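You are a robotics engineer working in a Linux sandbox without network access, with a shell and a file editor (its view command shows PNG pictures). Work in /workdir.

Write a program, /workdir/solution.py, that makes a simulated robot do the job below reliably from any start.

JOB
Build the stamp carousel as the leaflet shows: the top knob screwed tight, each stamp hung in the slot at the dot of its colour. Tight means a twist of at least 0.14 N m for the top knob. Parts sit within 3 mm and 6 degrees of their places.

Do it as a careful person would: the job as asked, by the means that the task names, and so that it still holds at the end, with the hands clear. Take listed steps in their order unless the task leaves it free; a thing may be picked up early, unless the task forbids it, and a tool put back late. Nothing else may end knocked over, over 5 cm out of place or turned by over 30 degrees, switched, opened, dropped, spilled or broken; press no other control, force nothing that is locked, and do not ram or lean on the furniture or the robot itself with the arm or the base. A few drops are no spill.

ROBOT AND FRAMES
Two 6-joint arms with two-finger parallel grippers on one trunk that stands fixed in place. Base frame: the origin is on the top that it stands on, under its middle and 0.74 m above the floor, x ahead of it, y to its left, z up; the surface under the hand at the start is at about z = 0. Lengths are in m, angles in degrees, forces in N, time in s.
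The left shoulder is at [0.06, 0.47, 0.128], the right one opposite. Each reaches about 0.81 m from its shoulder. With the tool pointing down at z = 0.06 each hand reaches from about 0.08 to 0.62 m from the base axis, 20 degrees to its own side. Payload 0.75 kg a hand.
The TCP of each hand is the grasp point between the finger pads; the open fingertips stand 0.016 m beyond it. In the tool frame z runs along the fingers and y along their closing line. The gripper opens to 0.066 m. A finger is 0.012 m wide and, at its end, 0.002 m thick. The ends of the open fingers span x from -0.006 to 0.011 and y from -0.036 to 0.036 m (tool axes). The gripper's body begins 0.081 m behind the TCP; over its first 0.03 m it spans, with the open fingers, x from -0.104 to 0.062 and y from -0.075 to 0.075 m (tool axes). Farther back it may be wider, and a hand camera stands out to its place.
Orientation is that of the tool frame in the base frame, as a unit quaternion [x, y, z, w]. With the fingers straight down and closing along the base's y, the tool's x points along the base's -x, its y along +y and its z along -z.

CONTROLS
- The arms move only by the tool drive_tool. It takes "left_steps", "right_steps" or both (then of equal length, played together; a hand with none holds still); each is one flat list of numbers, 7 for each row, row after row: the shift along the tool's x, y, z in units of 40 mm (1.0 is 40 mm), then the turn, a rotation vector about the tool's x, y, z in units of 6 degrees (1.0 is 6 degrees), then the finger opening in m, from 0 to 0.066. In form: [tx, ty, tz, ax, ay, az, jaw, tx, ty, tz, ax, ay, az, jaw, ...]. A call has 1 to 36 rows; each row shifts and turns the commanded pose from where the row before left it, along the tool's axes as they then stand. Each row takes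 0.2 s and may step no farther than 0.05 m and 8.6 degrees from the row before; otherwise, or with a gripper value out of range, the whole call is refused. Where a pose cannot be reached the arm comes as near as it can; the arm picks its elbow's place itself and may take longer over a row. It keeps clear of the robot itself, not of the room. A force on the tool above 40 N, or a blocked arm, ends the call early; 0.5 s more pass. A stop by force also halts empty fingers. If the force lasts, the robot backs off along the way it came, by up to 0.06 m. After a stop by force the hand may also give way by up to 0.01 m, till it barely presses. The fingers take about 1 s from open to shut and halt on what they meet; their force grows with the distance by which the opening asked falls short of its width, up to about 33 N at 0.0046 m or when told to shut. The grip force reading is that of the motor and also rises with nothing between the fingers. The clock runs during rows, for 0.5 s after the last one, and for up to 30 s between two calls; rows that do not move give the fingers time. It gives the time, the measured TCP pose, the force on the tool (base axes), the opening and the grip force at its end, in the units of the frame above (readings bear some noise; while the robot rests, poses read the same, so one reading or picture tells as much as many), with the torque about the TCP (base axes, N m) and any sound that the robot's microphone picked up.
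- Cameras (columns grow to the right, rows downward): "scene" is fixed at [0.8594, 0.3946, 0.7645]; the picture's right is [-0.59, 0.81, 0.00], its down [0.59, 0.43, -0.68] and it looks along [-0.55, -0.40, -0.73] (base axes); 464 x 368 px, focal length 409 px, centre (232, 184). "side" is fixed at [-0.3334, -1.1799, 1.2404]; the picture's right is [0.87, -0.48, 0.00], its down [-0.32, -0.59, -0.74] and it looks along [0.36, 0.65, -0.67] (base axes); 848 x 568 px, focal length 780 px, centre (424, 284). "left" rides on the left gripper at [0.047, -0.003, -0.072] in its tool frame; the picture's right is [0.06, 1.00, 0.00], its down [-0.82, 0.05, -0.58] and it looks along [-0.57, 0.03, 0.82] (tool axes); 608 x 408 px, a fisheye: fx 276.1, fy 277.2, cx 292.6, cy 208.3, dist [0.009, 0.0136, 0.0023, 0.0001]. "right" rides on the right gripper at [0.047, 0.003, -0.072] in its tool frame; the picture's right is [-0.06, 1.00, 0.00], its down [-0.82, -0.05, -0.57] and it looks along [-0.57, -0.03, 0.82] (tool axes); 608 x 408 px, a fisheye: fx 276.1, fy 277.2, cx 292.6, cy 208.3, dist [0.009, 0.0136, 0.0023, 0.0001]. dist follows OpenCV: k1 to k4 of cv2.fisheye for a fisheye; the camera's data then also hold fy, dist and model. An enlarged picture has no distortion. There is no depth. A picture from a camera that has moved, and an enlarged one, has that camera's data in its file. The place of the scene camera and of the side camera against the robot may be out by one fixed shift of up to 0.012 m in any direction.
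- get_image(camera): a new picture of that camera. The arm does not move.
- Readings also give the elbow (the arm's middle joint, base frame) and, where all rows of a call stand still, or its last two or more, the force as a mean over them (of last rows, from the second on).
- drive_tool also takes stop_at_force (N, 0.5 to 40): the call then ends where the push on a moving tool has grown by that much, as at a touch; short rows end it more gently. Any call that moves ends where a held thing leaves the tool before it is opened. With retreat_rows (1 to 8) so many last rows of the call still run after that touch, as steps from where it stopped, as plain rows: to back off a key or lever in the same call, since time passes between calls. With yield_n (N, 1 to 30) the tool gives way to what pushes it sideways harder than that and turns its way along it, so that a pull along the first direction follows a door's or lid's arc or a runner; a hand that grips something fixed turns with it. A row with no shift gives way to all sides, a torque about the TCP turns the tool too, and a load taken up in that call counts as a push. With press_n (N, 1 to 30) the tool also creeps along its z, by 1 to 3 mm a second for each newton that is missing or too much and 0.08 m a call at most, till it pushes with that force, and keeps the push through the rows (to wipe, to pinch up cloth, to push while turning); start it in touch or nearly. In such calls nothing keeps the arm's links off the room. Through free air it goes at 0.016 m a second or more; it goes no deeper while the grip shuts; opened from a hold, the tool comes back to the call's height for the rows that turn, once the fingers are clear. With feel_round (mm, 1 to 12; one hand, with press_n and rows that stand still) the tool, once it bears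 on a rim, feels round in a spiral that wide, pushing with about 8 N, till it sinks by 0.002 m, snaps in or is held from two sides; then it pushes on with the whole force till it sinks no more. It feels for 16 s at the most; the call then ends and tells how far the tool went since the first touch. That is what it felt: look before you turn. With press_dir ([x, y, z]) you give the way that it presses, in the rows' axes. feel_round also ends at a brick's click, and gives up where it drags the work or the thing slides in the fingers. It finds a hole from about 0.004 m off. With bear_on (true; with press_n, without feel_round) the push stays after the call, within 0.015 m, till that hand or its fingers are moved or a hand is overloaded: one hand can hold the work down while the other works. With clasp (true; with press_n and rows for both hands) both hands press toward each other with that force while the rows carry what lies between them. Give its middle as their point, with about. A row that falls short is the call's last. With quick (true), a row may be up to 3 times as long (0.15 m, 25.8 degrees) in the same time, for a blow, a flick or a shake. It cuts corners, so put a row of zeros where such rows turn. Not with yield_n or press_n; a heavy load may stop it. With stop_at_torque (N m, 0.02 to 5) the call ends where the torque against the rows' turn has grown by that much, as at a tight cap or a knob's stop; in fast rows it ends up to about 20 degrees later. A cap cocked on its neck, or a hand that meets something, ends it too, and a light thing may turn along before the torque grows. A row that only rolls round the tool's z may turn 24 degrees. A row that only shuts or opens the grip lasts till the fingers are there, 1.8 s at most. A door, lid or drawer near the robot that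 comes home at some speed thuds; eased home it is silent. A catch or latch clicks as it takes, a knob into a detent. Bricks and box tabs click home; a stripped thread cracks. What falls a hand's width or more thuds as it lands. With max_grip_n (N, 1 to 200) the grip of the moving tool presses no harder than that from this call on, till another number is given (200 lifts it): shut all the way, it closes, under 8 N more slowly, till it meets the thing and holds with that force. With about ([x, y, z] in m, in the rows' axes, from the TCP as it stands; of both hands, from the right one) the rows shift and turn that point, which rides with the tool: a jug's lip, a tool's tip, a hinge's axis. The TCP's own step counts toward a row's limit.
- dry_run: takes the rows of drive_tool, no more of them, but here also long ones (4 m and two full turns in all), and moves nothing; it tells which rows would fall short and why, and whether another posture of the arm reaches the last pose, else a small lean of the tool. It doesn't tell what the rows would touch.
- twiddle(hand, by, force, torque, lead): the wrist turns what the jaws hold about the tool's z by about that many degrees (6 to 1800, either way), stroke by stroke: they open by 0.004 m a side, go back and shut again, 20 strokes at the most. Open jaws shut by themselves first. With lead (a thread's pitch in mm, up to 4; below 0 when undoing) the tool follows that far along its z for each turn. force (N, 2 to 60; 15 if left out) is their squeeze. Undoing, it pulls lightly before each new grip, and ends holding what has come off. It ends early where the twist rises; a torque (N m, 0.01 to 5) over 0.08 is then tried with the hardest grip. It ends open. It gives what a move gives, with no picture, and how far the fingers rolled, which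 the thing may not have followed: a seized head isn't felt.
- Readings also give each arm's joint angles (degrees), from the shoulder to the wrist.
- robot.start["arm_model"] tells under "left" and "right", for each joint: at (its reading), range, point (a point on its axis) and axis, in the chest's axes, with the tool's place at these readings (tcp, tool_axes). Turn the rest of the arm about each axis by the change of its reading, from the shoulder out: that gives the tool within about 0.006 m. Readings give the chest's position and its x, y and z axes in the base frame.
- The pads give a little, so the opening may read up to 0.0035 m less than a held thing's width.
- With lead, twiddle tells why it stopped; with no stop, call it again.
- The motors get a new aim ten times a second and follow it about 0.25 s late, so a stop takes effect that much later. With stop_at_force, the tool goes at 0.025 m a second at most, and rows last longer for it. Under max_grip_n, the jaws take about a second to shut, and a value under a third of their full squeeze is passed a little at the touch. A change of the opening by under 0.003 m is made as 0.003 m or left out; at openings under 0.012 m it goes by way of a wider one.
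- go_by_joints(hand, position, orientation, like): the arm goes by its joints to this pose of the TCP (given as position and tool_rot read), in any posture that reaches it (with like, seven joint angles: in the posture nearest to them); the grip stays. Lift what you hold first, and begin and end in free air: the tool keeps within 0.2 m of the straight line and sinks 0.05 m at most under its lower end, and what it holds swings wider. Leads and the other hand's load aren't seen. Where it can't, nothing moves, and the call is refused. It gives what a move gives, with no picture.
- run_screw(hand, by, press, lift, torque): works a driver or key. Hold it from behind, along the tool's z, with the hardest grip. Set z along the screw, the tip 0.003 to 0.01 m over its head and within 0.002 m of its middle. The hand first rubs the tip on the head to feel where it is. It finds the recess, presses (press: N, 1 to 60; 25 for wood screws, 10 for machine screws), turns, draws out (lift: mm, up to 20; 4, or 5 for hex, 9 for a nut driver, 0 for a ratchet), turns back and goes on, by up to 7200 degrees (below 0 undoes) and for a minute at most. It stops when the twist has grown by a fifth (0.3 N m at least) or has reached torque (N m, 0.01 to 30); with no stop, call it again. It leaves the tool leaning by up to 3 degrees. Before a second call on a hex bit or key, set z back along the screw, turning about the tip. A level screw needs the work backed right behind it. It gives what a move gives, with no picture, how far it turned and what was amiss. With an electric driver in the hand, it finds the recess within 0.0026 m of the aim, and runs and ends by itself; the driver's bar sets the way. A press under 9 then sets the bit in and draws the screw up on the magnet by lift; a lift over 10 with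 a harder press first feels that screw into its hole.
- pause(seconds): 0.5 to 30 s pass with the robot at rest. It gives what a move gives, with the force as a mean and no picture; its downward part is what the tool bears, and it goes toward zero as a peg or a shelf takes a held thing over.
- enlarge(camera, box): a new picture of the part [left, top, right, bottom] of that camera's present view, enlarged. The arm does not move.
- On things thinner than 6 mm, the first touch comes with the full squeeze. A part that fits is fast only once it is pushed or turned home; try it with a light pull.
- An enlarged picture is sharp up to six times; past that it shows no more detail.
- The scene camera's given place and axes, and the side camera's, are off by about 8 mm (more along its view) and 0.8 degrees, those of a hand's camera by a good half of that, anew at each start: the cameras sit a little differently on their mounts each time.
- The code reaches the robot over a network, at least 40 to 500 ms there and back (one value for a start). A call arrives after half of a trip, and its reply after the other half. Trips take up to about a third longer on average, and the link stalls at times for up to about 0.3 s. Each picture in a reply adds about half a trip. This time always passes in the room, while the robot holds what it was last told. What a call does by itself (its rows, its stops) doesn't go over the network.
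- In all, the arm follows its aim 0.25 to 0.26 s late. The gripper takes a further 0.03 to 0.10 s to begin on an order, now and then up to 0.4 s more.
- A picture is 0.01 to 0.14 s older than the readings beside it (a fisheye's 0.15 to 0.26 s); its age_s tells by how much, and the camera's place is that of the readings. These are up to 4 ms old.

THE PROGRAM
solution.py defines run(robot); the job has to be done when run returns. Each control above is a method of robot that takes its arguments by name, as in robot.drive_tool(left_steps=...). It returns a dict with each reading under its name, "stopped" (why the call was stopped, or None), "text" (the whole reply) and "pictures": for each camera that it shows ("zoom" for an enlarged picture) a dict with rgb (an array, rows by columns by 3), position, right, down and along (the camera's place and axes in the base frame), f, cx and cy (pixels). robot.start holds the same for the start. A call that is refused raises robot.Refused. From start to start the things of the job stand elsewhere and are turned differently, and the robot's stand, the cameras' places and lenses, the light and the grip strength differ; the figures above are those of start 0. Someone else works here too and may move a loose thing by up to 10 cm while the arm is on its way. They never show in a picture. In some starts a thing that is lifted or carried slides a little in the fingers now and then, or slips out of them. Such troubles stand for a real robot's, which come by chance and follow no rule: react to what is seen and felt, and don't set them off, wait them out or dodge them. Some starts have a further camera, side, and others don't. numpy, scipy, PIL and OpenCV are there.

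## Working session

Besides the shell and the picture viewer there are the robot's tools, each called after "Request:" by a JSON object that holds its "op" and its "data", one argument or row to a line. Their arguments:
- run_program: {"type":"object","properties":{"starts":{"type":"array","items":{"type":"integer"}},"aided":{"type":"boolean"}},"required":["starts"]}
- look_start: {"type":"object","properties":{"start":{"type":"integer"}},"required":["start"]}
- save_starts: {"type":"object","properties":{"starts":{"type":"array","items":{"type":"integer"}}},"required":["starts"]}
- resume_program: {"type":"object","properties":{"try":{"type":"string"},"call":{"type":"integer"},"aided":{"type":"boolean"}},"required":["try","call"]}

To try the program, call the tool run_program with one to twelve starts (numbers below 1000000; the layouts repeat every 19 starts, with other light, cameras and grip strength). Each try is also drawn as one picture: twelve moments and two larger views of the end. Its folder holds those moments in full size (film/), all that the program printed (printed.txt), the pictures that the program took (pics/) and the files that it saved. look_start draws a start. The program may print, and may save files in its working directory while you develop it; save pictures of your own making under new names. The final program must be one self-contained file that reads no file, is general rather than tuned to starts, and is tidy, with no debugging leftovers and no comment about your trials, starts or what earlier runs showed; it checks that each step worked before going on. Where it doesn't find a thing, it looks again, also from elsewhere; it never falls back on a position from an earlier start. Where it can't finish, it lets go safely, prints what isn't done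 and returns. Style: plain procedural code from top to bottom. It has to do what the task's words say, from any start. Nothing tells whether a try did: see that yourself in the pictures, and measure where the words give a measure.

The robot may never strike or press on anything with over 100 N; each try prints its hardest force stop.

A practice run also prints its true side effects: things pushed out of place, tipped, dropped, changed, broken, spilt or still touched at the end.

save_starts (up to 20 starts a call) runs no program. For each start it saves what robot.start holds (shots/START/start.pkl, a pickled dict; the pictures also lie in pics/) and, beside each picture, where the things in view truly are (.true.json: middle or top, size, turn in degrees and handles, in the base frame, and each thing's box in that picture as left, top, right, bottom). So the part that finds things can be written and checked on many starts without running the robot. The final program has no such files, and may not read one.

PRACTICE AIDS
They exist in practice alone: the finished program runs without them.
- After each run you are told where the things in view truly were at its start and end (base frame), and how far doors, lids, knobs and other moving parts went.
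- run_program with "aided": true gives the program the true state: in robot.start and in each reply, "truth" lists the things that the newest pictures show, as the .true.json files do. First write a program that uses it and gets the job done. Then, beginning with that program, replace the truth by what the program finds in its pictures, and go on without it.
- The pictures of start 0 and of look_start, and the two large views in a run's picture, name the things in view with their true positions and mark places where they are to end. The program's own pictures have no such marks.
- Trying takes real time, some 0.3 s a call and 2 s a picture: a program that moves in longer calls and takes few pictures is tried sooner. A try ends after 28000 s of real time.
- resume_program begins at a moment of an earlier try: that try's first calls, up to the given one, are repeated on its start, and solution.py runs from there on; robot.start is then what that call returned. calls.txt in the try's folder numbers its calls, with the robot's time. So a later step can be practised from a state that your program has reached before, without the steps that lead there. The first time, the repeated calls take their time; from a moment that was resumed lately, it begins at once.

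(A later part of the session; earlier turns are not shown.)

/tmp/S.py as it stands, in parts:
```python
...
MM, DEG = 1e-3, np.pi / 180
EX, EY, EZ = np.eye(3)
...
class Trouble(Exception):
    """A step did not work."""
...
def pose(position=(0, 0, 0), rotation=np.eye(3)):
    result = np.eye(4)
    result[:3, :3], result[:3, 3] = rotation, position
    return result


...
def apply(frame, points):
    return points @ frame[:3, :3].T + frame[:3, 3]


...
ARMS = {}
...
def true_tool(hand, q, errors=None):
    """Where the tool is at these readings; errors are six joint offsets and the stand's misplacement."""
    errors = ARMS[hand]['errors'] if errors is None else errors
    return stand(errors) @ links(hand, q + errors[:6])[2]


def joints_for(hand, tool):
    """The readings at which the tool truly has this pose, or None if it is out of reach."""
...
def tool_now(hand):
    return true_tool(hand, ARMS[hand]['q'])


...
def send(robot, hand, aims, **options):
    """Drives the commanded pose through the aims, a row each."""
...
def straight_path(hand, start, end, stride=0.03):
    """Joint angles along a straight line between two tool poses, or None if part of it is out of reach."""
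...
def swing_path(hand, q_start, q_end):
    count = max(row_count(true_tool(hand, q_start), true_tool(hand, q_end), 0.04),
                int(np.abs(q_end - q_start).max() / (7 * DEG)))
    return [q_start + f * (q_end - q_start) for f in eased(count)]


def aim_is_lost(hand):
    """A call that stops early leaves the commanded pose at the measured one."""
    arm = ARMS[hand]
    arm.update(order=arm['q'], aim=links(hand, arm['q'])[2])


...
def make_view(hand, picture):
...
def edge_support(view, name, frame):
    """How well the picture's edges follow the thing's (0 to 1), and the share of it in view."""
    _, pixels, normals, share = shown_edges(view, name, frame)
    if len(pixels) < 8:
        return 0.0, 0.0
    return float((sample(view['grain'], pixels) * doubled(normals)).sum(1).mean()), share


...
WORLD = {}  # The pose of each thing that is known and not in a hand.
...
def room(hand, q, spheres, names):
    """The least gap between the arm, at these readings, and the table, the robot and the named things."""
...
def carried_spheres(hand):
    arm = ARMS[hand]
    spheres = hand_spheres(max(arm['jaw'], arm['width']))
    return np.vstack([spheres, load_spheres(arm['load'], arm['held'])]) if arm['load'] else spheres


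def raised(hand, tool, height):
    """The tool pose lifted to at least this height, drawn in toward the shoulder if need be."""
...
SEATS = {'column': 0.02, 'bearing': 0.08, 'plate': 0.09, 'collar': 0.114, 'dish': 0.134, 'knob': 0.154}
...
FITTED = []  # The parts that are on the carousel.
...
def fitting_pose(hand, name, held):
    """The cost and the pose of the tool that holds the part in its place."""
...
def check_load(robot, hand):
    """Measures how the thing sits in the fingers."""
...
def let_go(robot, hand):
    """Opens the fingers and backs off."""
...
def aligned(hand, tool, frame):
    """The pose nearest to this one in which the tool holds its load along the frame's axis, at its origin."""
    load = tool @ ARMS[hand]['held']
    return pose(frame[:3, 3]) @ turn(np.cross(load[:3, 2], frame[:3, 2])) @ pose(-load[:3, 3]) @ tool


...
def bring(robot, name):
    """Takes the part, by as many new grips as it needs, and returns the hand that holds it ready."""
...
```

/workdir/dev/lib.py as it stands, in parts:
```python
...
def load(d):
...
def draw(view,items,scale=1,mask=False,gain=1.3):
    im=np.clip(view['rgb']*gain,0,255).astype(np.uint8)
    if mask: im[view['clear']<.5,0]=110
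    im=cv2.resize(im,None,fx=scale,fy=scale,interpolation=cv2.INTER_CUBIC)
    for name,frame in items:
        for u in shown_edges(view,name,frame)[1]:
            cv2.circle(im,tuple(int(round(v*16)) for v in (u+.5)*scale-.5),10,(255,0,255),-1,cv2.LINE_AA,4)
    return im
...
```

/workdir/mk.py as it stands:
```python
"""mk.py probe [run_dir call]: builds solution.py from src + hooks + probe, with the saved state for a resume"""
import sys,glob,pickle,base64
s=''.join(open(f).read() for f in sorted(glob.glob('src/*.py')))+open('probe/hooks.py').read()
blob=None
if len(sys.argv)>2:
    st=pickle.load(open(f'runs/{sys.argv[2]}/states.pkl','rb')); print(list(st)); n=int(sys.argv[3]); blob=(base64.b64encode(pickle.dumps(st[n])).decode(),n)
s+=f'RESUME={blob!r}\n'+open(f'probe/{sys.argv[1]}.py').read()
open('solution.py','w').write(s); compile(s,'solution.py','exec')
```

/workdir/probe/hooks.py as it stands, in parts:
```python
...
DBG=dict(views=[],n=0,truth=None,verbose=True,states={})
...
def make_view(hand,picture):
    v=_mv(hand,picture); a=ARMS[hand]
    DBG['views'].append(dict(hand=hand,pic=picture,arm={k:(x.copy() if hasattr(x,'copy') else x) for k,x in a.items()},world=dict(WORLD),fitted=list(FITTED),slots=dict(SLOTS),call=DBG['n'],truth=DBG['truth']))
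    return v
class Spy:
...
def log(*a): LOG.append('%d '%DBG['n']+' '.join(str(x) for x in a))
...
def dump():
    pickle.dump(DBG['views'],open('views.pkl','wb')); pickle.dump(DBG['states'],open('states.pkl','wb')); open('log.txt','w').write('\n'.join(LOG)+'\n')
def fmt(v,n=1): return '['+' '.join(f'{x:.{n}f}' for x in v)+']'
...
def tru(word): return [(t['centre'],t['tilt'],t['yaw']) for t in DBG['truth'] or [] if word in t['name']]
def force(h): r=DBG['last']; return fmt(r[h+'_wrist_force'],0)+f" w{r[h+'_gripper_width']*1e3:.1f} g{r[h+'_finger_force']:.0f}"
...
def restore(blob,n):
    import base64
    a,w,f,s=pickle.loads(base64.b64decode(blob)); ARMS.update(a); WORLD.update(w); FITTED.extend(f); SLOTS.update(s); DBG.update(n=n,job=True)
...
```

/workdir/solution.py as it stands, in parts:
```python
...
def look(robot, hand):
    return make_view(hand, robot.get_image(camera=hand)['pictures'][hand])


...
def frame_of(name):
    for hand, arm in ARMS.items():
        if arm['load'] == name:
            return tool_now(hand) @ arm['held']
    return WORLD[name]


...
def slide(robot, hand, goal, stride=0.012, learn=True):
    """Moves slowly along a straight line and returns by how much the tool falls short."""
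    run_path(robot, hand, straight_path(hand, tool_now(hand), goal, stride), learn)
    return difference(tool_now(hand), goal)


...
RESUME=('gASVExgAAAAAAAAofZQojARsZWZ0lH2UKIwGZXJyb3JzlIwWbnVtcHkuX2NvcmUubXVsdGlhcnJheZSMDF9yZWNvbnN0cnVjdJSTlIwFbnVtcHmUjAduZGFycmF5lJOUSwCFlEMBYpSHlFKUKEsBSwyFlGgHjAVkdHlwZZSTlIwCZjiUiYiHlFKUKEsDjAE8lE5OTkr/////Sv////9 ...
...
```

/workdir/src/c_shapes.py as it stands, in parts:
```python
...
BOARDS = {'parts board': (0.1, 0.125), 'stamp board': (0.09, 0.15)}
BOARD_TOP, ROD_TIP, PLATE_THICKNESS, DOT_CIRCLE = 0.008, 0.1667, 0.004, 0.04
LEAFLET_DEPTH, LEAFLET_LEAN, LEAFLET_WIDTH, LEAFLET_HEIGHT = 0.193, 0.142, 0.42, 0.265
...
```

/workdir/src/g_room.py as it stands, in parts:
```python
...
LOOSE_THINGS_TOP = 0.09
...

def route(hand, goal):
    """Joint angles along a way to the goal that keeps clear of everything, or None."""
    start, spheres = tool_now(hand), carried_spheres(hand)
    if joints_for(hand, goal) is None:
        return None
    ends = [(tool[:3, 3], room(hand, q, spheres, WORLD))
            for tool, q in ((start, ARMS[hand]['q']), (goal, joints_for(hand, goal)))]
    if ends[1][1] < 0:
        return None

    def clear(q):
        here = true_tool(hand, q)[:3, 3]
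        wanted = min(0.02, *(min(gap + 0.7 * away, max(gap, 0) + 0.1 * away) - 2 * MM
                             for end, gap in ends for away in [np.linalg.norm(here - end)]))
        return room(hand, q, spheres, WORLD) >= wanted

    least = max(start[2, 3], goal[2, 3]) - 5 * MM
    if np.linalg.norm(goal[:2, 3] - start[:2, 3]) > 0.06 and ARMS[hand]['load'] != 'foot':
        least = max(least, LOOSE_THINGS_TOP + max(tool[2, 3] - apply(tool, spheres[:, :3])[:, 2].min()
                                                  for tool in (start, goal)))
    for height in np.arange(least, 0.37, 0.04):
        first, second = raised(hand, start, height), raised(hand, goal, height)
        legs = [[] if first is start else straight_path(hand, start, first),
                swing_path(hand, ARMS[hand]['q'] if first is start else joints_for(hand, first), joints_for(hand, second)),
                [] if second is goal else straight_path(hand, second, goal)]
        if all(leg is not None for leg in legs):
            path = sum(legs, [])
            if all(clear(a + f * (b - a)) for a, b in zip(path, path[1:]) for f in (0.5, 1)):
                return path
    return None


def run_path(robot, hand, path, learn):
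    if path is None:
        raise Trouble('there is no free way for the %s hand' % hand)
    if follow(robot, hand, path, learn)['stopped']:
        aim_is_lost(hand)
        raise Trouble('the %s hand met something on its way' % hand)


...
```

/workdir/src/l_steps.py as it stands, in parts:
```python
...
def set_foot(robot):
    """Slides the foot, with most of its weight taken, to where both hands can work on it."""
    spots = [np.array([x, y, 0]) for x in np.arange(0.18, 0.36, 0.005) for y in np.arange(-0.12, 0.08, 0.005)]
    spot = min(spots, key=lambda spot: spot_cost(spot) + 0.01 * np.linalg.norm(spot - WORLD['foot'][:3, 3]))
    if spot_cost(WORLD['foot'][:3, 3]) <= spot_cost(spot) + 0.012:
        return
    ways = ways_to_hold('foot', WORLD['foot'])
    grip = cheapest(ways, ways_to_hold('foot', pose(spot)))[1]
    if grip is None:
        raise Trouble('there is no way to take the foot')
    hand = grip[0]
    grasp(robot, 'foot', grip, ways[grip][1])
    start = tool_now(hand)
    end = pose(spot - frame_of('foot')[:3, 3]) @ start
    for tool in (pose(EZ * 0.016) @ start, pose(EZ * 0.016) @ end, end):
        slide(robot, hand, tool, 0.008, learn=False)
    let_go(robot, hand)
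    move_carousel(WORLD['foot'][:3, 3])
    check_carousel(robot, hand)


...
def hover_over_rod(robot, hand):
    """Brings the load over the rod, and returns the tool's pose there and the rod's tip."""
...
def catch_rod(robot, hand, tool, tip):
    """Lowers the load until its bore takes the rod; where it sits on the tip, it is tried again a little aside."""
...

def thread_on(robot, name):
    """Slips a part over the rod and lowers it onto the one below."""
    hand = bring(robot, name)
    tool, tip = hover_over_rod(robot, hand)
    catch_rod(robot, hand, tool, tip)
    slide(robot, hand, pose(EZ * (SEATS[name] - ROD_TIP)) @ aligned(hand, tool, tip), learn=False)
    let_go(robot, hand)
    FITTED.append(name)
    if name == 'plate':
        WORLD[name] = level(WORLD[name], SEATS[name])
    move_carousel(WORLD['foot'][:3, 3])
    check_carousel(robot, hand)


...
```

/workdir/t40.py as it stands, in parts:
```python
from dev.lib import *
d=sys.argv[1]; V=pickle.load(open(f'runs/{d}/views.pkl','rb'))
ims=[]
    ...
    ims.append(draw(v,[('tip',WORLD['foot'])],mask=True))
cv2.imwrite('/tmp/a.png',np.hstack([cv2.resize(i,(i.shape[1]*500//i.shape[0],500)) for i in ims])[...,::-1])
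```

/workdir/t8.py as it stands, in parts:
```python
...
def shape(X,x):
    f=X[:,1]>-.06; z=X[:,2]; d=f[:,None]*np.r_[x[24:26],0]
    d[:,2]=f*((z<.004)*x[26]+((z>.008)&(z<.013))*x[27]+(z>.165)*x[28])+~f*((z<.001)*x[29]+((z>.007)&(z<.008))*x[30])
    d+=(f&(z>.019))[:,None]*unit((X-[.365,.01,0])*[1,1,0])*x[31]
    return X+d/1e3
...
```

Request:
{"op": "resume_program", "data": {
  "try": "014_start34",
  "call": 108,
  "aided": true
}}

```text
start 34: the program ran to its end; ended at 282 s after 11 calls; force stops 0; side effects: sc plate is still touched; picture: runs/019_start34/film.png
truly, at the start (base frame, m): carousel foot middle [0.365, 0.01, 0.083], turned -90.0 degrees; chrome column middle [0.41, 0.385, 0.038], turned 35.0 degrees; brass bearing middle [0.334, 0.351, 0.013], turned -93.0 degrees; slotted plate middle [0.333, 0.238, 0.02], turned -93.0 degrees; teal collar middle [0.274, 0.355, 0.018], turned -93.0 degrees; clip dish middle [0.441, -0.352, 0.018], turned -9.0 degrees; round stamp middle [0.4, -0.2, 0.04], turned -90.0 degrees; round stamp middle [0.283, -0.249, 0.04], turned -146.0 degrees; round stamp middle [0.375, -0.316, 0.04], turned 34.0 degrees; round stamp middle [0.32, -0.142, 0.04], turned -90.0 degrees; round stamp middle [0.295, -0.314, 0.04], turned -17.0 degrees; round stamp middle [0.4, -0.258, 0.04], turned -90.0 degrees; round stamp middle [0.32, -0.2, 0.04], turned -90.0 degrees; round stamp middle [0.4, -0.142, 0.04], turned -90.0 degrees; top knob middle [0.33, -0.411, 0.019], turned 134.0 degrees; stamp board middle [0.355, -0.27, 0.004], turned -90.0 degrees
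truly, at the end (base frame, m): carousel foot middle [0.219, -0.045, 0.083], turned -89.0 degrees; chrome column middle [0.219, -0.044, 0.05], turned 2.0 degrees; brass bearing middle [0.219, -0.044, 0.085], turned -111.0 degrees; slotted plate middle [0.314, -0.021, 0.153], turned -121.0 degrees; teal collar middle [0.274, 0.354, 0.018], turned -93.0 degrees; clip dish middle [0.441, -0.352, 0.018], turned -9.0 degrees; round stamp middle [0.4, -0.2, 0.04], turned -90.0 degrees; round stamp middle [0.283, -0.249, 0.04], turned -146.0 degrees; round stamp middle [0.375, -0.316, 0.04], turned 34.0 degrees; round stamp middle [0.32, -0.142, 0.04], turned -90.0 degrees; round stamp middle [0.295, -0.314, 0.04], turned -17.0 degrees; round stamp middle [0.4, -0.258, 0.04], turned -90.0 degrees; round stamp middle [0.32, -0.2, 0.04], turned -90.0 degrees; round stamp middle [0.4, -0.142, 0.04], turned -90.0 degrees; top knob middle [0.33, -0.411, 0.019], turned 134.0 degrees; leaflet middle [0.601, 0.012, 0.133], turned -87.0 degrees
Trouble('there is no free way for the left hand')
```

```bash
cd /workdir && cat $(ls -d runs/* | tail -1)/log.txt
```

```text
108 ===== plate t=0
108  carry plate ('left', 'plate') lean -15 from [327 238 22] [-0.00 0.00 1.00] rest None
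110   refine plate q 0.81 [0.2 0.5 -0.3] [-0.1 0.2 -0.0]
111   slide l [324 242 58] short [-0.6 -0.2 0.3][-0.1 -0.1 0.2] [0 1 3] w42.0 g0
112   refine plate q 0.79 [0.3 -0.0 -0.1] [0.1 0.0 -0.0]
113   slide l [327 239 43] short [-1.0 -0.4 -0.8][0.0 0.0 0.1] [1 0 4] w42.0 g0
114   slide l [328 237 35] short [-0.7 0.5 -0.2][0.1 0.1 -0.0] [1 -0 4] w42.0 g0
115   jaw 0 [2 -0 6] w24.0 g32
116   slide l [329 237 60] short [1.1 -0.8 0.5][-0.3 0.1 -0.0] [1 0 -8] w24.0 g33
117   load plate [0.5 0.1 0.1][0.1 0.1 -0.1] sup 0.80
119   rod [215.8 -44.5 167.4] moved [0.9 1.1 0.7] sup 0.77
119 Trouble('there is no free way for the left hand')
```

```bash
cd /workdir && cat > t41.py <<'E'
from dev.lib import *
V=pickle.load(open(f'runs/019_start34/views.pkl','rb'))
r=V[-1]; h=r['hand']; ARMS[h]=r['arm']; WORLD.update(r['world'])
tool=fitting_pose(h,'plate',ARMS[h]['held'])[1]; tip=pose((.2158,-.0445,.1674))
goal=pose(EZ*.016)@aligned(h,tool,tip); sp=carried_spheres(h)
print(goal, joints_for(h,goal)/DEG, room(h,joints_for(h,goal),sp,WORLD))
start=tool_now(h); print(start[:3,3],room(h,ARMS[h]['q'],sp,WORLD))
for height in np.arange(goal[2,3]-.005,.37,.04):
    a,b=raised(h,start,height),raised(h,goal,height); print(height,a[:3,3],b[:3,3])
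    for leg in (straight_path(h,start,a),swing_path(h,joints_for(h,a),joints_for(h,b)),straight_path(h,b,goal)):
        print('  ',None if leg is None else np.array([room(h,q,sp,WORLD)/MM for q in leg]).round())
E
python t41.py
```

```text
[[-0.23  0.97  0.07  0.22]
 [ 0.94  0.24 -0.26 -0.05]
 [-0.26  0.   -0.96  0.21]
 [ 0.    0.    0.    1.  ]] [73.78 26.37 57.25  0.43 77.23 -3.69] 0.018060361923300114
[ 0.31 -0.02  0.17] 0.01493156283687222
0.20413723808484052 [ 0.31 -0.02  0.2 ] [ 0.22 -0.05  0.21]
   [15. 15. 19.]
   [14. 13. 15. 16. 18.]
   [18. 18.]
0.24413723808484053 [ 0.31 -0.02  0.24] [ 0.22 -0.05  0.24]
   [15. 15. 30. 47. 54.]
   [52. 52. 52. 51. 52.]
   [43. 26. 18.]
0.28413723808484054 [0.3  0.   0.28] [ 0.22 -0.05  0.28]
   [14. 13. 24. 48. 71. 87. 93.]
   [92. 92. 92. 71. 62.]
   [62. 62. 43. 25. 18.]
0.3241372380848405 [0.28 0.03 0.32] [ 0.21 -0.02  0.32]
   [ 14.  13.  15.  32.  55.  79. 101. 118. 129. 133.]
   [132. 116.  90.  68.  60.]
   [60. 60. 60. 61. 38. 23. 18.]
0.36413723808484055 [0.26 0.07 0.36] [0.2  0.01 0.36]
   [ 14.  12.  14.  28.  50.  76. 101. 125. 134. 133. 131. 131.]
   [124. 106.  84.  65.  57.]
   [57. 58. 59. 59. 60. 60. 48. 31. 21. 18.]
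```

```bash
cd /workdir && cat > /tmp/e.py <<'E'
from dev.ed import *
cut('g_room.py',"def route(","def run_path(",'''def route(hand, goal):
    """Joint angles along a way up, over and down to the goal that keeps clear of everything, or None."""
    start, spheres = tool_now(hand), carried_spheres(hand)
    if joints_for(hand, goal) is None:
        return None
    gaps = [room(hand, q, spheres, WORLD) for q in (ARMS[hand]['q'], joints_for(hand, goal))]
    if gaps[1] < 0:
        return None

    def clear(path, margin):
        """Near its ends, a way may be as tight as they are."""
        for q in [a + f * (b - a) for a, b in zip(path, path[1:]) for f in (0.5, 1)]:
            aways = [np.linalg.norm((true_tool(hand, q) - tool)[:3, 3]) for tool in (start, goal)]
            wanted = [min(gap + 0.7 * away, max(gap, 0) + 4 * margin * away) - 2 * MM for gap, away in zip(gaps, aways)]
            if room(hand, q, spheres, WORLD) < min(margin, *wanted):
                return False
        return True

    least = max(start[2, 3], goal[2, 3]) - 5 * MM
    if np.linalg.norm(goal[:2, 3] - start[:2, 3]) > 0.06:
        least = max(least, LOOSE_THINGS_TOP + max(tool[2, 3] - apply(tool, spheres[:, :3])[:, 2].min()
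                                                  for tool in (start, goal)))
    for height in np.arange(least, 0.37, 0.04):
        first, second = raised(hand, start, height), raised(hand, goal, height)
        legs = [[] if first is start else straight_path(hand, start, first),
                swing_path(hand, ARMS[hand]['q'] if first is start else joints_for(hand, first), joints_for(hand, second)),
                [] if second is goal else straight_path(hand, second, goal)]
        if all(leg is not None and clear(leg, margin) for leg, margin in zip(legs, (0.007, 0.02, 0.007))):
            return sum(legs, [])
    return None


''')
E
PYTHONPATH=. python /tmp/e.py && python mk.py p2 014_start34 108
```

```text
[38, 54, 77, 108]
```

Request:
{"op": "resume_program", "data": {
  "try": "014_start34",
  "call": 108,
  "aided": true
}}

```text
start 34: the program ran to its end; ended at 298 s after 19 calls; force stops 1, the hardest at 47 N; side effects: sc plate is still touched; picture: runs/020_start34/film.png
truly, at the start (base frame, m): carousel foot middle [0.365, 0.01, 0.083], turned -90.0 degrees; chrome column middle [0.41, 0.385, 0.038], turned 35.0 degrees; brass bearing middle [0.334, 0.351, 0.013], turned -93.0 degrees; slotted plate middle [0.333, 0.238, 0.02], turned -93.0 degrees; teal collar middle [0.274, 0.355, 0.018], turned -93.0 degrees; clip dish middle [0.441, -0.352, 0.018], turned -9.0 degrees; round stamp middle [0.4, -0.2, 0.04], turned -90.0 degrees; round stamp middle [0.283, -0.249, 0.04], turned -146.0 degrees; round stamp middle [0.375, -0.316, 0.04], turned 34.0 degrees; round stamp middle [0.32, -0.142, 0.04], turned -90.0 degrees; round stamp middle [0.295, -0.314, 0.04], turned -17.0 degrees; round stamp middle [0.4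, -0.258, 0.04], turned -90.0 degrees; round stamp middle [0.32, -0.2, 0.04], turned -90.0 degrees; round stamp middle [0.4, -0.142, 0.04], turned -90.0 degrees; top knob middle [0.33, -0.411, 0.019], turned 134.0 degrees; stamp board middle [0.355, -0.27, 0.004], turned -90.0 degrees
truly, at the end (base frame, m): carousel foot middle [0.219, -0.045, 0.083], turned -89.0 degrees; chrome column middle [0.219, -0.044, 0.05], turned 2.0 degrees; brass bearing middle [0.219, -0.044, 0.085], turned -112.0 degrees; slotted plate middle [0.22, -0.046, 0.164], turned -120.0 degrees; teal collar middle [0.274, 0.355, 0.018], turned -93.0 degrees; clip dish middle [0.441, -0.352, 0.018], turned -9.0 degrees; round stamp middle [0.4, -0.2, 0.04], turned -90.0 degrees; round stamp middle [0.283, -0.249, 0.04], turned -146.0 degrees; round stamp middle [0.375, -0.316, 0.04], turned 34.0 degrees; round stamp middle [0.32, -0.142, 0.04], turned -90.0 degrees; round stamp middle [0.295, -0.314, 0.04], turned -17.0 degrees; round stamp middle [0.4, -0.258, 0.04], turned -90.0 degrees; round stamp middle [0.32, -0.2, 0.04], turned -90.0 degrees; round stamp middle [0.4, -0.142, 0.04], turned -90.0 degrees; top knob middle [0.33, -0.411, 0.019], turned 134.0 degrees; stamp board middle [0.355, -0.27, 0.004], turned -90.0 degrees
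Trouble('the left hand met something on its way')
```

```bash
cd /workdir && cat $(ls -d runs/* | tail -1)/log.txt
```

```text
108 ===== plate t=0
108  carry plate ('left', 'plate') lean -15 from [327 238 22] [-0.00 0.00 1.00] rest None
110   refine plate q 0.81 [0.2 0.5 -0.3] [-0.1 0.2 -0.0]
111   slide l [324 242 59] short [-1.2 -0.0 0.4][0.0 0.1 -0.0] [1 0 3] w42.0 g0
112   refine plate q 0.80 [0.3 -0.1 -0.2] [0.1 -0.0 -0.0]
113   slide l [327 239 43] short [-0.5 0.3 -1.3][0.2 0.3 0.0] [2 -0 5] w42.0 g0
114   slide l [328 237 35] short [-0.0 -0.1 0.3][0.2 0.1 -0.1] [0 -1 4] w42.0 g0
115   jaw 0 [-3 3 3] w24.0 g33
116   slide l [328 238 59] short [1.2 -1.0 0.9][-0.4 -0.1 0.0] [2 -1 -7] w24.0 g33
117   load plate [1.1 0.2 0.1][-0.0 0.1 -0.1] sup 0.80
119   rod [215.7 -44.6 167.7] moved [0.8 1.0 1.0] sup 0.76
121   load plate [0.0 -0.0 0.0][0.0 -0.0 -0.0] sup 0.82
122   slide l [216 -46 201] short [1.8 0.4 3.5][-0.3 -0.4 0.1] [6 -17 3] w24.0 g33
123   slide l [216 -46 196] short [0.6 0.2 2.3][-0.0 -0.2 0.2] [5 -15 2] w24.0 g33
124   slide l [216 -46 196] short [-0.1 -0.2 -0.9][-0.0 -0.1 0.2] [0 -6 -4] w24.0 g33
125   slide l [216 -46 186] short [0.4 0.3 -3.3][0.5 0.0 0.2] [4 -12 2] w24.0 g33
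126   load plate [0.0 0.0 -0.0][0.0 0.1 -0.1] sup 0.82
127 STOPPED drive_tool stopped in row 10 (left hand): the force on the tool passed its limit at 47 N (the readings are from after the stop); the commanded pose is now the measured one
127 Trouble('the left hand met something on its way')
```

```bash
cd /workdir && cat > mk.py <<'E'
"""mk.py probe [run_dir call]: builds solution.py from src + hooks + probe, with the saved state for a resume"""
import sys,glob,pickle,base64
s=''.join(open(f).read() for f in sorted(glob.glob('src/*.py')))+open('probe/hooks.py').read()
blob=None
if len(sys.argv)>2:
    st=pickle.load(open(f'runs/{sys.argv[2]}/states.pkl','rb')); n=int(sys.argv[3])
    if n in st: state=st[n]
    else:
        r=[v for v in pickle.load(open(f'runs/{sys.argv[2]}/views.pkl','rb')) if v['call']==n][0]
        arms=dict(st[max(k for k in st if k<=n)][0]); arms.update(r.get('arms',{})); arms[r['hand']]=r['arm']; state=arms,r['world'],r['fitted'],r['slots']
    blob=(base64.b64encode(pickle.dumps(state)).decode(),n)
s+=f'RESUME={blob!r}\n'+open(f'probe/{sys.argv[1]}.py').read()
open('solution.py','w').write(s); compile(s,'solution.py','exec')
E
sed -i "s/world=dict(WORLD),fitted/arms={h:dict(b) for h,b in ARMS.items()},world=dict(WORLD),fitted/" probe/hooks.py
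cat > probe/p3.py <<'E'
def run(robot):
    robot=Spy(robot)
    try:
        restore(*RESUME); hand='left'; start=tool_now(hand); z0=frame_of('plate')[2,3]
        for z in (0.15,0.135,0.12,0.108,0.1,0.095,0.092,0.09):
            slide(robot,hand,pose(EZ*(z-z0))@start,learn=False); log('plate z',fmt(frame_of('plate')[:3,3]/MM),tru('plate'),tru('foot'),fmt(DBG['last'][hand+'_torque'],2),fmt((ARMS[hand]['q']-ARMS[hand]['order'])/DEG,2))
            v=look(robot,hand)
    except Exception as e:
        log(repr(e) if isinstance(e,Trouble) else traceback.format_exc()[-500:]); print(repr(e))
    finally: dump()
E
python mk.py p3 020_start34 126; tail -42 runs/014_start34/log.txt | head -36
```

```text
76   jaw 38 [2 -2 3] w38.1 g0
77   slide l [205 -18 139] short [0.5 -1.5 0.7][0.0 -0.2 0.1] [2 -10 -1] w38.1 g0
77 ===== bearing t=201
77  carry bearing ('left', 'bearing') lean -15 from [327 351 14] [0.00 -0.00 1.00] rest None
79   refine bearing q 0.92 [0.1 0.1 -0.2] [-0.1 0.0 0.0]
80   slide l [324 355 50] short [-1.3 0.9 0.7][0.1 0.2 -0.0] [-1 0 1] w48.0 g0
81   refine bearing q 0.93 [0.2 0.2 -0.4] [0.1 0.0 -0.0]
82   slide l [327 352 34] short [-1.3 -0.0 -1.3][0.1 0.1 0.2] [1 1 5] w48.0 g0
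83   slide l [328 351 27] short [-0.6 0.4 -0.0][0.2 0.0 -0.2] [1 -0 4] w48.0 g0
84   jaw 0 [2 0 4] w28.2 g33
85   slide l [328 349 51] short [0.7 -0.5 -0.2][-0.2 0.1 0.2] [2 -1 -7] w28.2 g33
86   load bearing [-0.4 -0.3 0.1][0.2 -0.3 -0.1] sup 0.93
88   carousel [-0.6 -0.3 -0.7] tilt [0.1 0.1]  sup 0.87
91   rod [214.9 -45.6 166.3] moved [-0.1 0.2 -0.4] sup 0.84
92   slide l [215 -47 201] short [0.0 0.3 2.5][-0.1 -0.2 -0.2] [3 -13 2] w28.2 g32
93   load bearing [0.0 0.0 -0.1][-0.0 -0.0 0.0] sup 0.85
94   slide l [215 -47 193] short [-1.2 -0.5 1.2][-0.2 0.2 -0.0] [5 -15 3] w28.2 g33
95   slide l [215 -47 188] short [0.6 0.5 -1.8][-0.0 -0.1 -0.1] [4 -15 2] w28.2 g33
96   slide l [215 -47 188] short [0.6 0.4 0.9][0.1 -0.1 -0.1] [5 -15 2] w28.2 g33
97   slide l [215 -47 178] short [0.6 0.2 -7.4][0.8 0.1 -0.0] [2 -10 6] w28.2 g33
98   load bearing [0.0 -0.0 -0.0][0.0 0.0 -0.0] sup 0.88
99   slide l [215 -47 192] short [-0.0 -1.5 -2.3][0.3 0.3 -0.0] [-4 12 -6] w28.2 g33
100   slide l [215 -47 188] short [0.4 -1.1 -1.5][0.2 0.1 0.0] [-2 8 -3] w28.2 g33
101   slide l [215 -47 188] short [0.6 -1.5 -2.9][0.1 0.1 0.0] [-2 8 -3] w28.2 g33
102   slide l [215 -47 188] short [0.7 0.6 -3.6][0.6 0.0 -0.0] [-1 6 -1] w28.2 g33
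103   slide l [215 -47 188] short [-0.0 -0.5 -0.8][-0.3 0.0 -0.0] [-4 11 -5] w28.2 g33
104   slide l [215 -47 178] short [0.1 0.3 1.1][-0.1 0.0 -0.0] [3 -10 4] w28.2 g33
105   load bearing [0.0 0.0 -0.0][-0.0 0.1 0.0] sup 0.91
106   slide l [215 -47 98] short [-0.1 1.7 -1.2][0.3 0.1 -0.1] [-1 2 2] w28.2 g33
107   jaw 48 [-0 3 2] w48.0 g0
108   slide l [211 -34 156] short [-0.0 -0.1 4.1][-0.5 0.0 0.1] [-0 -2 -4] w48.0 g0
108 ===== plate t=257
108  carry plate ('left', 'plate') lean -15 from [327 238 22] [-0.00 0.00 1.00] rest None
110   refine plate q 0.80 [0.4 0.5 -0.3] [-0.1 0.2 -0.0]
111   slide l [324 242 59] short [-1.2 0.8 -1.3][0.0 0.1 0.3] [1 -0 4] w42.0 g0
112   refine plate q 0.74 [-0.1 0.1 -0.3] [0.1 0.0 -0.0]
```

Request:
{"op": "resume_program", "data": {
  "try": "020_start34",
  "call": 126,
  "aided": true
}}

```text
start 34: the program ran to its end; ended at 315 s after 16 calls; force stops 0; side effects: sc plate is still touched; picture: runs/021_start34/film.png
truly, at the start (base frame, m): carousel foot middle [0.365, 0.01, 0.083], turned -90.0 degrees; chrome column middle [0.41, 0.385, 0.038], turned 35.0 degrees; brass bearing middle [0.334, 0.351, 0.013], turned -93.0 degrees; slotted plate middle [0.333, 0.238, 0.02], turned -93.0 degrees; teal collar middle [0.274, 0.355, 0.018], turned -93.0 degrees; clip dish middle [0.441, -0.352, 0.018], turned -9.0 degrees; round stamp middle [0.4, -0.2, 0.04], turned -90.0 degrees; round stamp middle [0.283, -0.249, 0.04], turned -146.0 degrees; round stamp middle [0.375, -0.316, 0.04], turned 34.0 degrees; round stamp middle [0.32, -0.142, 0.04], turned -90.0 degrees; round stamp middle [0.295, -0.314, 0.04], turned -17.0 degrees; round stamp middle [0.4, -0.258, 0.04], turned -90.0 degrees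; round stamp middle [0.32, -0.2, 0.04], turned -90.0 degrees; round stamp middle [0.4, -0.142, 0.04], turned -90.0 degrees; top knob middle [0.33, -0.411, 0.019], turned 134.0 degrees; stamp board middle [0.355, -0.27, 0.004], turned -90.0 degrees
truly, at the end (base frame, m): carousel foot middle [0.219, -0.045, 0.083], turned -88.0 degrees; chrome column middle [0.219, -0.045, 0.05], turned 2.0 degrees; brass bearing middle [0.219, -0.044, 0.085], turned -111.0 degrees; slotted plate middle [0.22, -0.045, 0.108], turned -118.0 degrees; teal collar middle [0.274, 0.355, 0.018], turned -93.0 degrees; clip dish middle [0.441, -0.352, 0.018], turned -9.0 degrees; round stamp middle [0.4, -0.2, 0.04], turned -90.0 degrees; round stamp middle [0.283, -0.249, 0.04], turned -146.0 degrees; round stamp middle [0.375, -0.316, 0.04], turned 34.0 degrees; round stamp middle [0.32, -0.142, 0.04], turned -90.0 degrees; round stamp middle [0.295, -0.314, 0.04], turned -17.0 degrees; round stamp middle [0.4, -0.258, 0.04], turned -90.0 degrees; round stamp middle [0.32, -0.2, 0.04], turned -90.0 degrees; round stamp middle [0.4, -0.142, 0.04], turned -90.0 degrees; top knob middle [0.33, -0.411, 0.019], turned 134.0 degrees; stamp board middle [0.355, -0.27, 0.004], turned -90.0 degrees
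```

```bash
cd /workdir && cat $(ls -d runs/* | tail -1)/log.txt
```

```text
127   slide l [216 -47 175] short [0.8 0.0 -4.5][0.3 0.5 0.1] [2 -9 6] w24.0 g33
127 plate z [215.0 -45.5 154.5] [([0.22, -0.046, 0.165], 1, -125.0)] [([0.219, -0.045, 0.083], 0, -89.0)] [0.31 0.23 0.02] [0.09 1.25 0.35 0.03 0.40 0.01]
129   slide l [216 -47 160] short [0.4 0.5 -19.0][1.8 0.7 0.2] [-2 3 18] w24.0 g33
129 plate z [215.5 -46.7 154.0] [([0.22, -0.046, 0.165], 0, -125.0)] [([0.219, -0.045, 0.083], 0, -88.0)] [0.48 0.10 -0.01] [0.21 -0.83 -0.27 -0.23 0.66 -0.24]
131   slide l [216 -47 145] short [0.6 1.6 -6.5][0.9 0.3 0.2] [-0 -1 5] w23.7 g33
131 plate z [215.1 -47.3 126.5] [([0.219, -0.045, 0.14], 3, -120.0)] [([0.219, -0.045, 0.083], 0, -88.0)] [0.22 0.05 -0.01] [0.21 0.18 0.31 0.01 0.06 -0.31]
133   slide l [216 -47 133] short [0.5 1.6 -4.8][0.9 0.2 -0.1] [0 -1 4] w23.7 g32
133 plate z [215.2 -47.4 112.8] [([0.219, -0.045, 0.127], 3, -119.0)] [([0.219, -0.045, 0.083], 0, -88.0)] [0.24 -0.01 -0.01] [0.20 0.22 0.58 -0.01 -0.25 -0.15]
135   slide l [216 -47 125] short [0.7 1.8 -4.9][0.7 0.1 0.1] [1 -1 2] w23.7 g33
135 plate z [215.0 -47.5 104.9] [([0.22, -0.045, 0.118], 3, -119.0)] [([0.219, -0.045, 0.083], 0, -88.0)] [0.17 0.12 0.03] [0.19 0.37 0.27 0.08 0.13 -0.15]
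137   slide l [216 -47 120] short [0.2 1.8 -5.4][1.0 0.4 0.2] [0 -2 3] w23.7 g33
137 plate z [215.6 -47.5 100.4] [([0.22, -0.045, 0.114], 2, -119.0)] [([0.219, -0.045, 0.083], 0, -88.0)] [0.20 0.06 -0.02] [0.20 0.17 0.55 0.18 -0.25 -0.26]
139   slide l [216 -47 117] short [0.4 1.2 -5.4][0.9 0.1 -0.0] [1 -6 4] w23.7 g33
139 plate z [215.2 -46.9 97.4] [([0.219, -0.045, 0.111], 1, -118.0)] [([0.219, -0.045, 0.083], 0, -88.0)] [0.17 0.00 -0.01] [0.15 0.15 0.56 0.12 -0.57 -0.27]
141   slide l [216 -47 115] short [0.1 1.6 -4.0][0.7 0.3 -0.1] [-0 1 2] w23.7 g33
141 plate z [215.6 -47.3 94.0] [([0.22, -0.045, 0.108], 1, -118.0)] [([0.219, -0.045, 0.083], 0, -88.0)] [-0.18 0.02 0.00] [0.22 0.38 0.43 0.17 -0.05 -0.04]
```

```bash
cd /workdir && cat > probe/p3.py <<'E'
def run(robot):
    robot=Spy(robot)
    try:
        restore(*RESUME); hand='left'; start=tool_now(hand); z0=frame_of('plate')[2,3]
        def rep(): log('plate z',fmt(frame_of('plate')[:3,3]/MM),tru('plate'),tru('foot'),force(hand),fmt((ARMS[hand]['q']-ARMS[hand]['order'])/DEG,2))
        slide(robot,hand,pose(EZ*(0.149-z0))@start,learn=False); look(robot,hand); rep()
        r=send(robot,hand,[ARMS[hand]['aim']]*3,press_n=5,feel_round=3,press_dir=(-tool_now(hand)[2,:3]).tolist())
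        log(r['text']); look(robot,hand); rep()
        r=send(robot,hand,[ARMS[hand]['aim']]*3); look(robot,hand); rep()
    except Exception as e:
        log(repr(e) if isinstance(e,Trouble) else traceback.format_exc()[-500:]); print(repr(e))
    finally: dump()
E
python mk.py p3 020_start34 126
```

```text
(no output)
```

Request:
{"op": "resume_program", "data": {
  "try": "020_start34",
  "call": 126,
  "aided": true
}}

```text
start 34: the program ran to its end; ended at 307 s after 6 calls; force stops 0; side effects: sc plate is still touched; picture: runs/022_start34/film.png
truly, at the start (base frame, m): carousel foot middle [0.365, 0.01, 0.083], turned -90.0 degrees; chrome column middle [0.41, 0.385, 0.038], turned 35.0 degrees; brass bearing middle [0.334, 0.351, 0.013], turned -93.0 degrees; slotted plate middle [0.333, 0.238, 0.02], turned -93.0 degrees; teal collar middle [0.274, 0.355, 0.018], turned -93.0 degrees; clip dish middle [0.441, -0.352, 0.018], turned -9.0 degrees; round stamp middle [0.4, -0.2, 0.04], turned -90.0 degrees; round stamp middle [0.283, -0.249, 0.04], turned -146.0 degrees; round stamp middle [0.375, -0.316, 0.04], turned 34.0 degrees; round stamp middle [0.32, -0.142, 0.04], turned -90.0 degrees; round stamp middle [0.295, -0.314, 0.04], turned -17.0 degrees; round stamp middle [0.4, -0.258, 0.04], turned -90.0 degrees; round stamp middle [0.32, -0.2, 0.04], turned -90.0 degrees; round stamp middle [0.4, -0.142, 0.04], turned -90.0 degrees; top knob middle [0.33, -0.411, 0.019], turned 134.0 degrees; stamp board middle [0.355, -0.27, 0.004], turned -90.0 degrees
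truly, at the end (base frame, m): carousel foot middle [0.219, -0.045, 0.083], turned -88.0 degrees; chrome column middle [0.219, -0.045, 0.05], turned 2.0 degrees; brass bearing middle [0.219, -0.044, 0.085], turned -111.0 degrees; slotted plate middle [0.22, -0.045, 0.146], turned -124.0 degrees; teal collar middle [0.274, 0.355, 0.018], turned -93.0 degrees; clip dish middle [0.441, -0.352, 0.018], turned -9.0 degrees; round stamp middle [0.4, -0.2, 0.04], turned -90.0 degrees; round stamp middle [0.283, -0.249, 0.04], turned -146.0 degrees; round stamp middle [0.375, -0.316, 0.04], turned 34.0 degrees; round stamp middle [0.32, -0.142, 0.04], turned -90.0 degrees; round stamp middle [0.295, -0.314, 0.04], turned -17.0 degrees; round stamp middle [0.4, -0.258, 0.04], turned -90.0 degrees; round stamp middle [0.32, -0.2, 0.04], turned -90.0 degrees; round stamp middle [0.4, -0.142, 0.04], turned -90.0 degrees; top knob middle [0.33, -0.411, 0.019], turned 134.0 degrees; stamp board middle [0.355, -0.27, 0.004], turned -90.0 degrees
```

```bash
cd /workdir && cat $(ls -d runs/* | tail -1)/log.txt
```

```text
127   slide l [216 -47 174] short [0.9 0.1 -5.1][0.4 0.4 0.0] [3 -8 7] w24.0 g33
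128 plate z [215.2 -46.0 154.3] [([0.22, -0.046, 0.165], 1, -125.0)] [([0.219, -0.045, 0.083], 0, -89.0)] [3 -8 7] w24.0 g33 [0.07 1.29 0.14 0.06 0.47 0.00]
129 STOPPED drive_tool stopped in row 3 (left hand): it sank and bears again, or is held from two sides; the commanded pose is now the measured one
129 clock: 304.4
left_position: [0.2114, -0.0595, 0.1666]
left_tool_rot: [0.617, 0.766, -0.106, 0.145]
left_wrist_force: [1.7, -3.0, 3.7]
left_mean force: [-0.22, -0.97, 5.73]
left_torque: [-0.16, 0.02, 0.0]
left_gripper_width: 0.024
left_finger_force: 33.0
left_joint angles: [73.9, 25.0, 0.0, 69.0, 0.4, 65.3, -4.0]
left_elbow: [0.1101, 0.2962, 0.375]
right_position: [0.2687, -0.431, 0.3109]
right_tool_rot: [-0.171, 0.985, 0.002, 0.0]
right_wrist_force: [-0.1, -0.8, -1.0]
right_mean force: [4.82, 1.56, 3.2]
right_torque: [0.08, -0.04, 0.0]
right_gripper_width: 0.066
right_finger_force: 0.1
right_joint angles: [10.5, -25.4, 0.0, 98.7, 0.2, 106.7, -9.2]
right_elbow: [-0.014, -0.4838, 0.4248]
left joints allow a turn about the tool's z of: [170.0, -180.0]
the left tool went since the first touch: [0.0002, -0.0001, -0.0187]
chest position: [0.0002, -0.0, 0.128]
chest axes: [[1.0, 0.0, 0.0], [0.0, 1.0, 0.0], [0.0, 0.0, 1.0]]
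stopped in row 3 (left hand): it sank and bears again, or is held from two sides; the commanded pose is now the measured one
130 plate z [215.5 -46.6 135.3] [([0.22, -0.045, 0.146], 2, -124.0)] [([0.219, -0.045, 0.083], 0, -88.0)] [2 -3 4] w24.0 g33 [-0.01 0.92 4.51 0.26 -4.34 -0.38]
132 plate z [215.4 -46.4 135.3] [([0.22, -0.045, 0.146], 2, -124.0)] [([0.219, -0.045, 0.083], 0, -88.0)] [2 -6 2] w24.0 g33 [0.01 0.90 4.55 0.24 -4.35 -0.38]
```

```bash
cd /workdir && cat > /tmp/e.py <<'E'
from dev.ed import *
sub('c_shapes.py',"BOARD_TOP, ROD_TIP, PLATE_THICKNESS, DOT_CIRCLE = 0.008, 0.1667, 0.004, 0.04","BOARD_TOP, ROD_TIP, THREAD_END, PLATE_THICKNESS, DOT_CIRCLE = 0.008, 0.1667, 0.1525, 0.004, 0.04")
cut('l_steps.py',"def thread_on(","    let_go(robot, hand)\n    FITTED",'''def load_height(hand):
    return frame_of(ARMS[hand]['load'])[2, 3]


def lower_on_rod(robot, hand, tool, tip, height):
    """Lowers the load along the rod to this height; where it catches, the hand feels round for the way on."""
    for _ in range(4):
        slide(robot, hand, aligned(hand, tool, pose((*tip[:2, 3], height))), 0.008, learn=False)
        if load_height(hand) < height + 0.004:
            return
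        send(robot, hand, [ARMS[hand]['aim']] * 3, press_n=5, feel_round=3, press_dir=(-tool_now(hand)[2, :3]).tolist())
        aim_is_lost(hand)
        check_load(robot, hand)
        if load_height(hand) < THREAD_END - 0.003:
            tip[:2, 3] = frame_of(ARMS[hand]['load'])[:2, 3]
        if load_height(hand) < height + 0.004:
            return
    raise Trouble('the %s sticks on the rod' % ARMS[hand]['load'])


def thread_on(robot, name):
    """Slips a part over the rod and lowers it onto the one below."""
    hand = bring(robot, name)
    tool, tip = hover_over_rod(robot, hand)
    catch_rod(robot, hand, tool, tip)
    for height in (THREAD_END - 0.008, SEATS[name] - 0.001):
        if load_height(hand) > height:
            lower_on_rod(robot, hand, tool, tip, height)
''')
E
PYTHONPATH=. python /tmp/e.py && python mk.py p2 014_start34 108
```

```text
(no output)
```

Request:
{"op": "resume_program", "data": {
  "try": "014_start34",
  "call": 108,
  "aided": true
}}

```text
start 34: the program ran to its end; ended at 287 s after 13 calls; force stops 0; side effects: sc plate is still touched; picture: runs/023_start34/film.png
truly, at the start (base frame, m): carousel foot middle [0.365, 0.01, 0.083], turned -90.0 degrees; chrome column middle [0.41, 0.385, 0.038], turned 35.0 degrees; brass bearing middle [0.334, 0.351, 0.013], turned -93.0 degrees; slotted plate middle [0.333, 0.238, 0.02], turned -93.0 degrees; teal collar middle [0.274, 0.355, 0.018], turned -93.0 degrees; clip dish middle [0.441, -0.352, 0.018], turned -9.0 degrees; round stamp middle [0.4, -0.2, 0.04], turned -90.0 degrees; round stamp middle [0.283, -0.249, 0.04], turned -146.0 degrees; round stamp middle [0.375, -0.316, 0.04], turned 34.0 degrees; round stamp middle [0.32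, -0.142, 0.04], turned -90.0 degrees; round stamp middle [0.295, -0.314, 0.04], turned -17.0 degrees; round stamp middle [0.4, -0.258, 0.04], turned -90.0 degrees; round stamp middle [0.32, -0.2, 0.04], turned -90.0 degrees; round stamp middle [0.4, -0.142, 0.04], turned -90.0 degrees; top knob middle [0.33, -0.411, 0.019], turned 134.0 degrees; stamp board middle [0.355, -0.27, 0.004], turned -90.0 degrees
truly, at the end (base frame, m): carousel foot middle [0.219, -0.045, 0.083], turned -89.0 degrees; chrome column middle [0.219, -0.044, 0.05], turned 2.0 degrees; brass bearing middle [0.219, -0.044, 0.085], turned -111.0 degrees; slotted plate middle [0.22, -0.044, 0.188], turned -117.0 degrees; teal collar middle [0.274, 0.355, 0.018], turned -93.0 degrees; clip dish middle [0.441, -0.352, 0.018], turned -9.0 degrees; round stamp middle [0.4, -0.2, 0.04], turned -90.0 degrees; round stamp middle [0.283, -0.249, 0.04], turned -146.0 degrees; round stamp middle [0.375, -0.316, 0.04], turned 34.0 degrees; round stamp middle [0.32, -0.142, 0.04], turned -90.0 degrees; round stamp middle [0.295, -0.314, 0.04], turned -17.0 degrees; round stamp middle [0.4, -0.258, 0.04], turned -90.0 degrees; round stamp middle [0.32, -0.2, 0.04], turned -90.0 degrees; round stamp middle [0.4, -0.142, 0.04], turned -90.0 degrees; top knob middle [0.33, -0.411, 0.019], turned 134.0 degrees; stamp board middle [0.355, -0.27, 0.004], turned -90.0 degrees
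Trouble('the plate sits badly in the fingers')
```

```bash
cd /workdir && tail -n +10 $(ls -d runs/* | tail -1)/log.txt | cut -c1-150
```

```text
117   load plate [0.6 -0.8 -0.0][0.1 -0.1 -0.2] sup 0.79
119   rod [215.3 -45.0 167.3] moved [0.4 0.7 0.6] sup 0.68
121 Trouble('the plate sits badly in the fingers')
```

```bash
cd /workdir && cat > t42.py <<'E'
"""t42.py run idx[:name] ... : draws views with the load or the named things"""
from dev.lib import *
d=[x for x in sorted(glob.glob('runs/*')) if sys.argv[1] in x][-1]; V=pickle.load(open(f'{d}/views.pkl','rb'))
ims=[]
for a in sys.argv[2:]:
    k,*names=a.split(':'); k=int(k); r=V[k] if k<0 else [v for v in V if v['call']==k][0]
    h=r['hand']; ARMS.update(r.get('arms',{})); ARMS[h]=dict(r['arm']); WORLD.clear(); WORLD.update(r['world']); q0=ARMS[h]['q']; v=make_view(h,r['pic'])
    items=[(n,frame_of('foot' if n=='tip' else n)) for n in names or [r['arm']['load']] if n and n!='-']
    if names==['all']*len(names) and names: items=list(WORLD.items())
    print(k,r['call'],h,r['arm']['load'],r['pic']['rgb'].shape,'age',r['pic'].get('age_s'),[round(edge_support(v,*i)[0],2) for i in items])
    ims.append(draw(v,items))
H=500 if len(ims)<3 else 380
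cv2.imwrite('/tmp/a.png',np.hstack([cv2.resize(i,(i.shape[1]*H//i.shape[0],H)) for i in ims])[...,::-1])
E
sed -i "s/    items=\[(n,frame_of('foot' if n=='tip' else n)) for n in names or \[r\['arm'\]\['load'\]\] if n and n!='-'\]/    items=[(n,frame_of('foot' if n=='tip' else n)) for n in names or [r['arm']['load']] if n and n not in('-','all')]/" t42.py
python t42.py 023_ 117 121
```

```text
117 117 left plate (408, 608, 3) age 0.177 [0.67]
121 121 left plate (408, 608, 3) age 0.174 [0.2]
```

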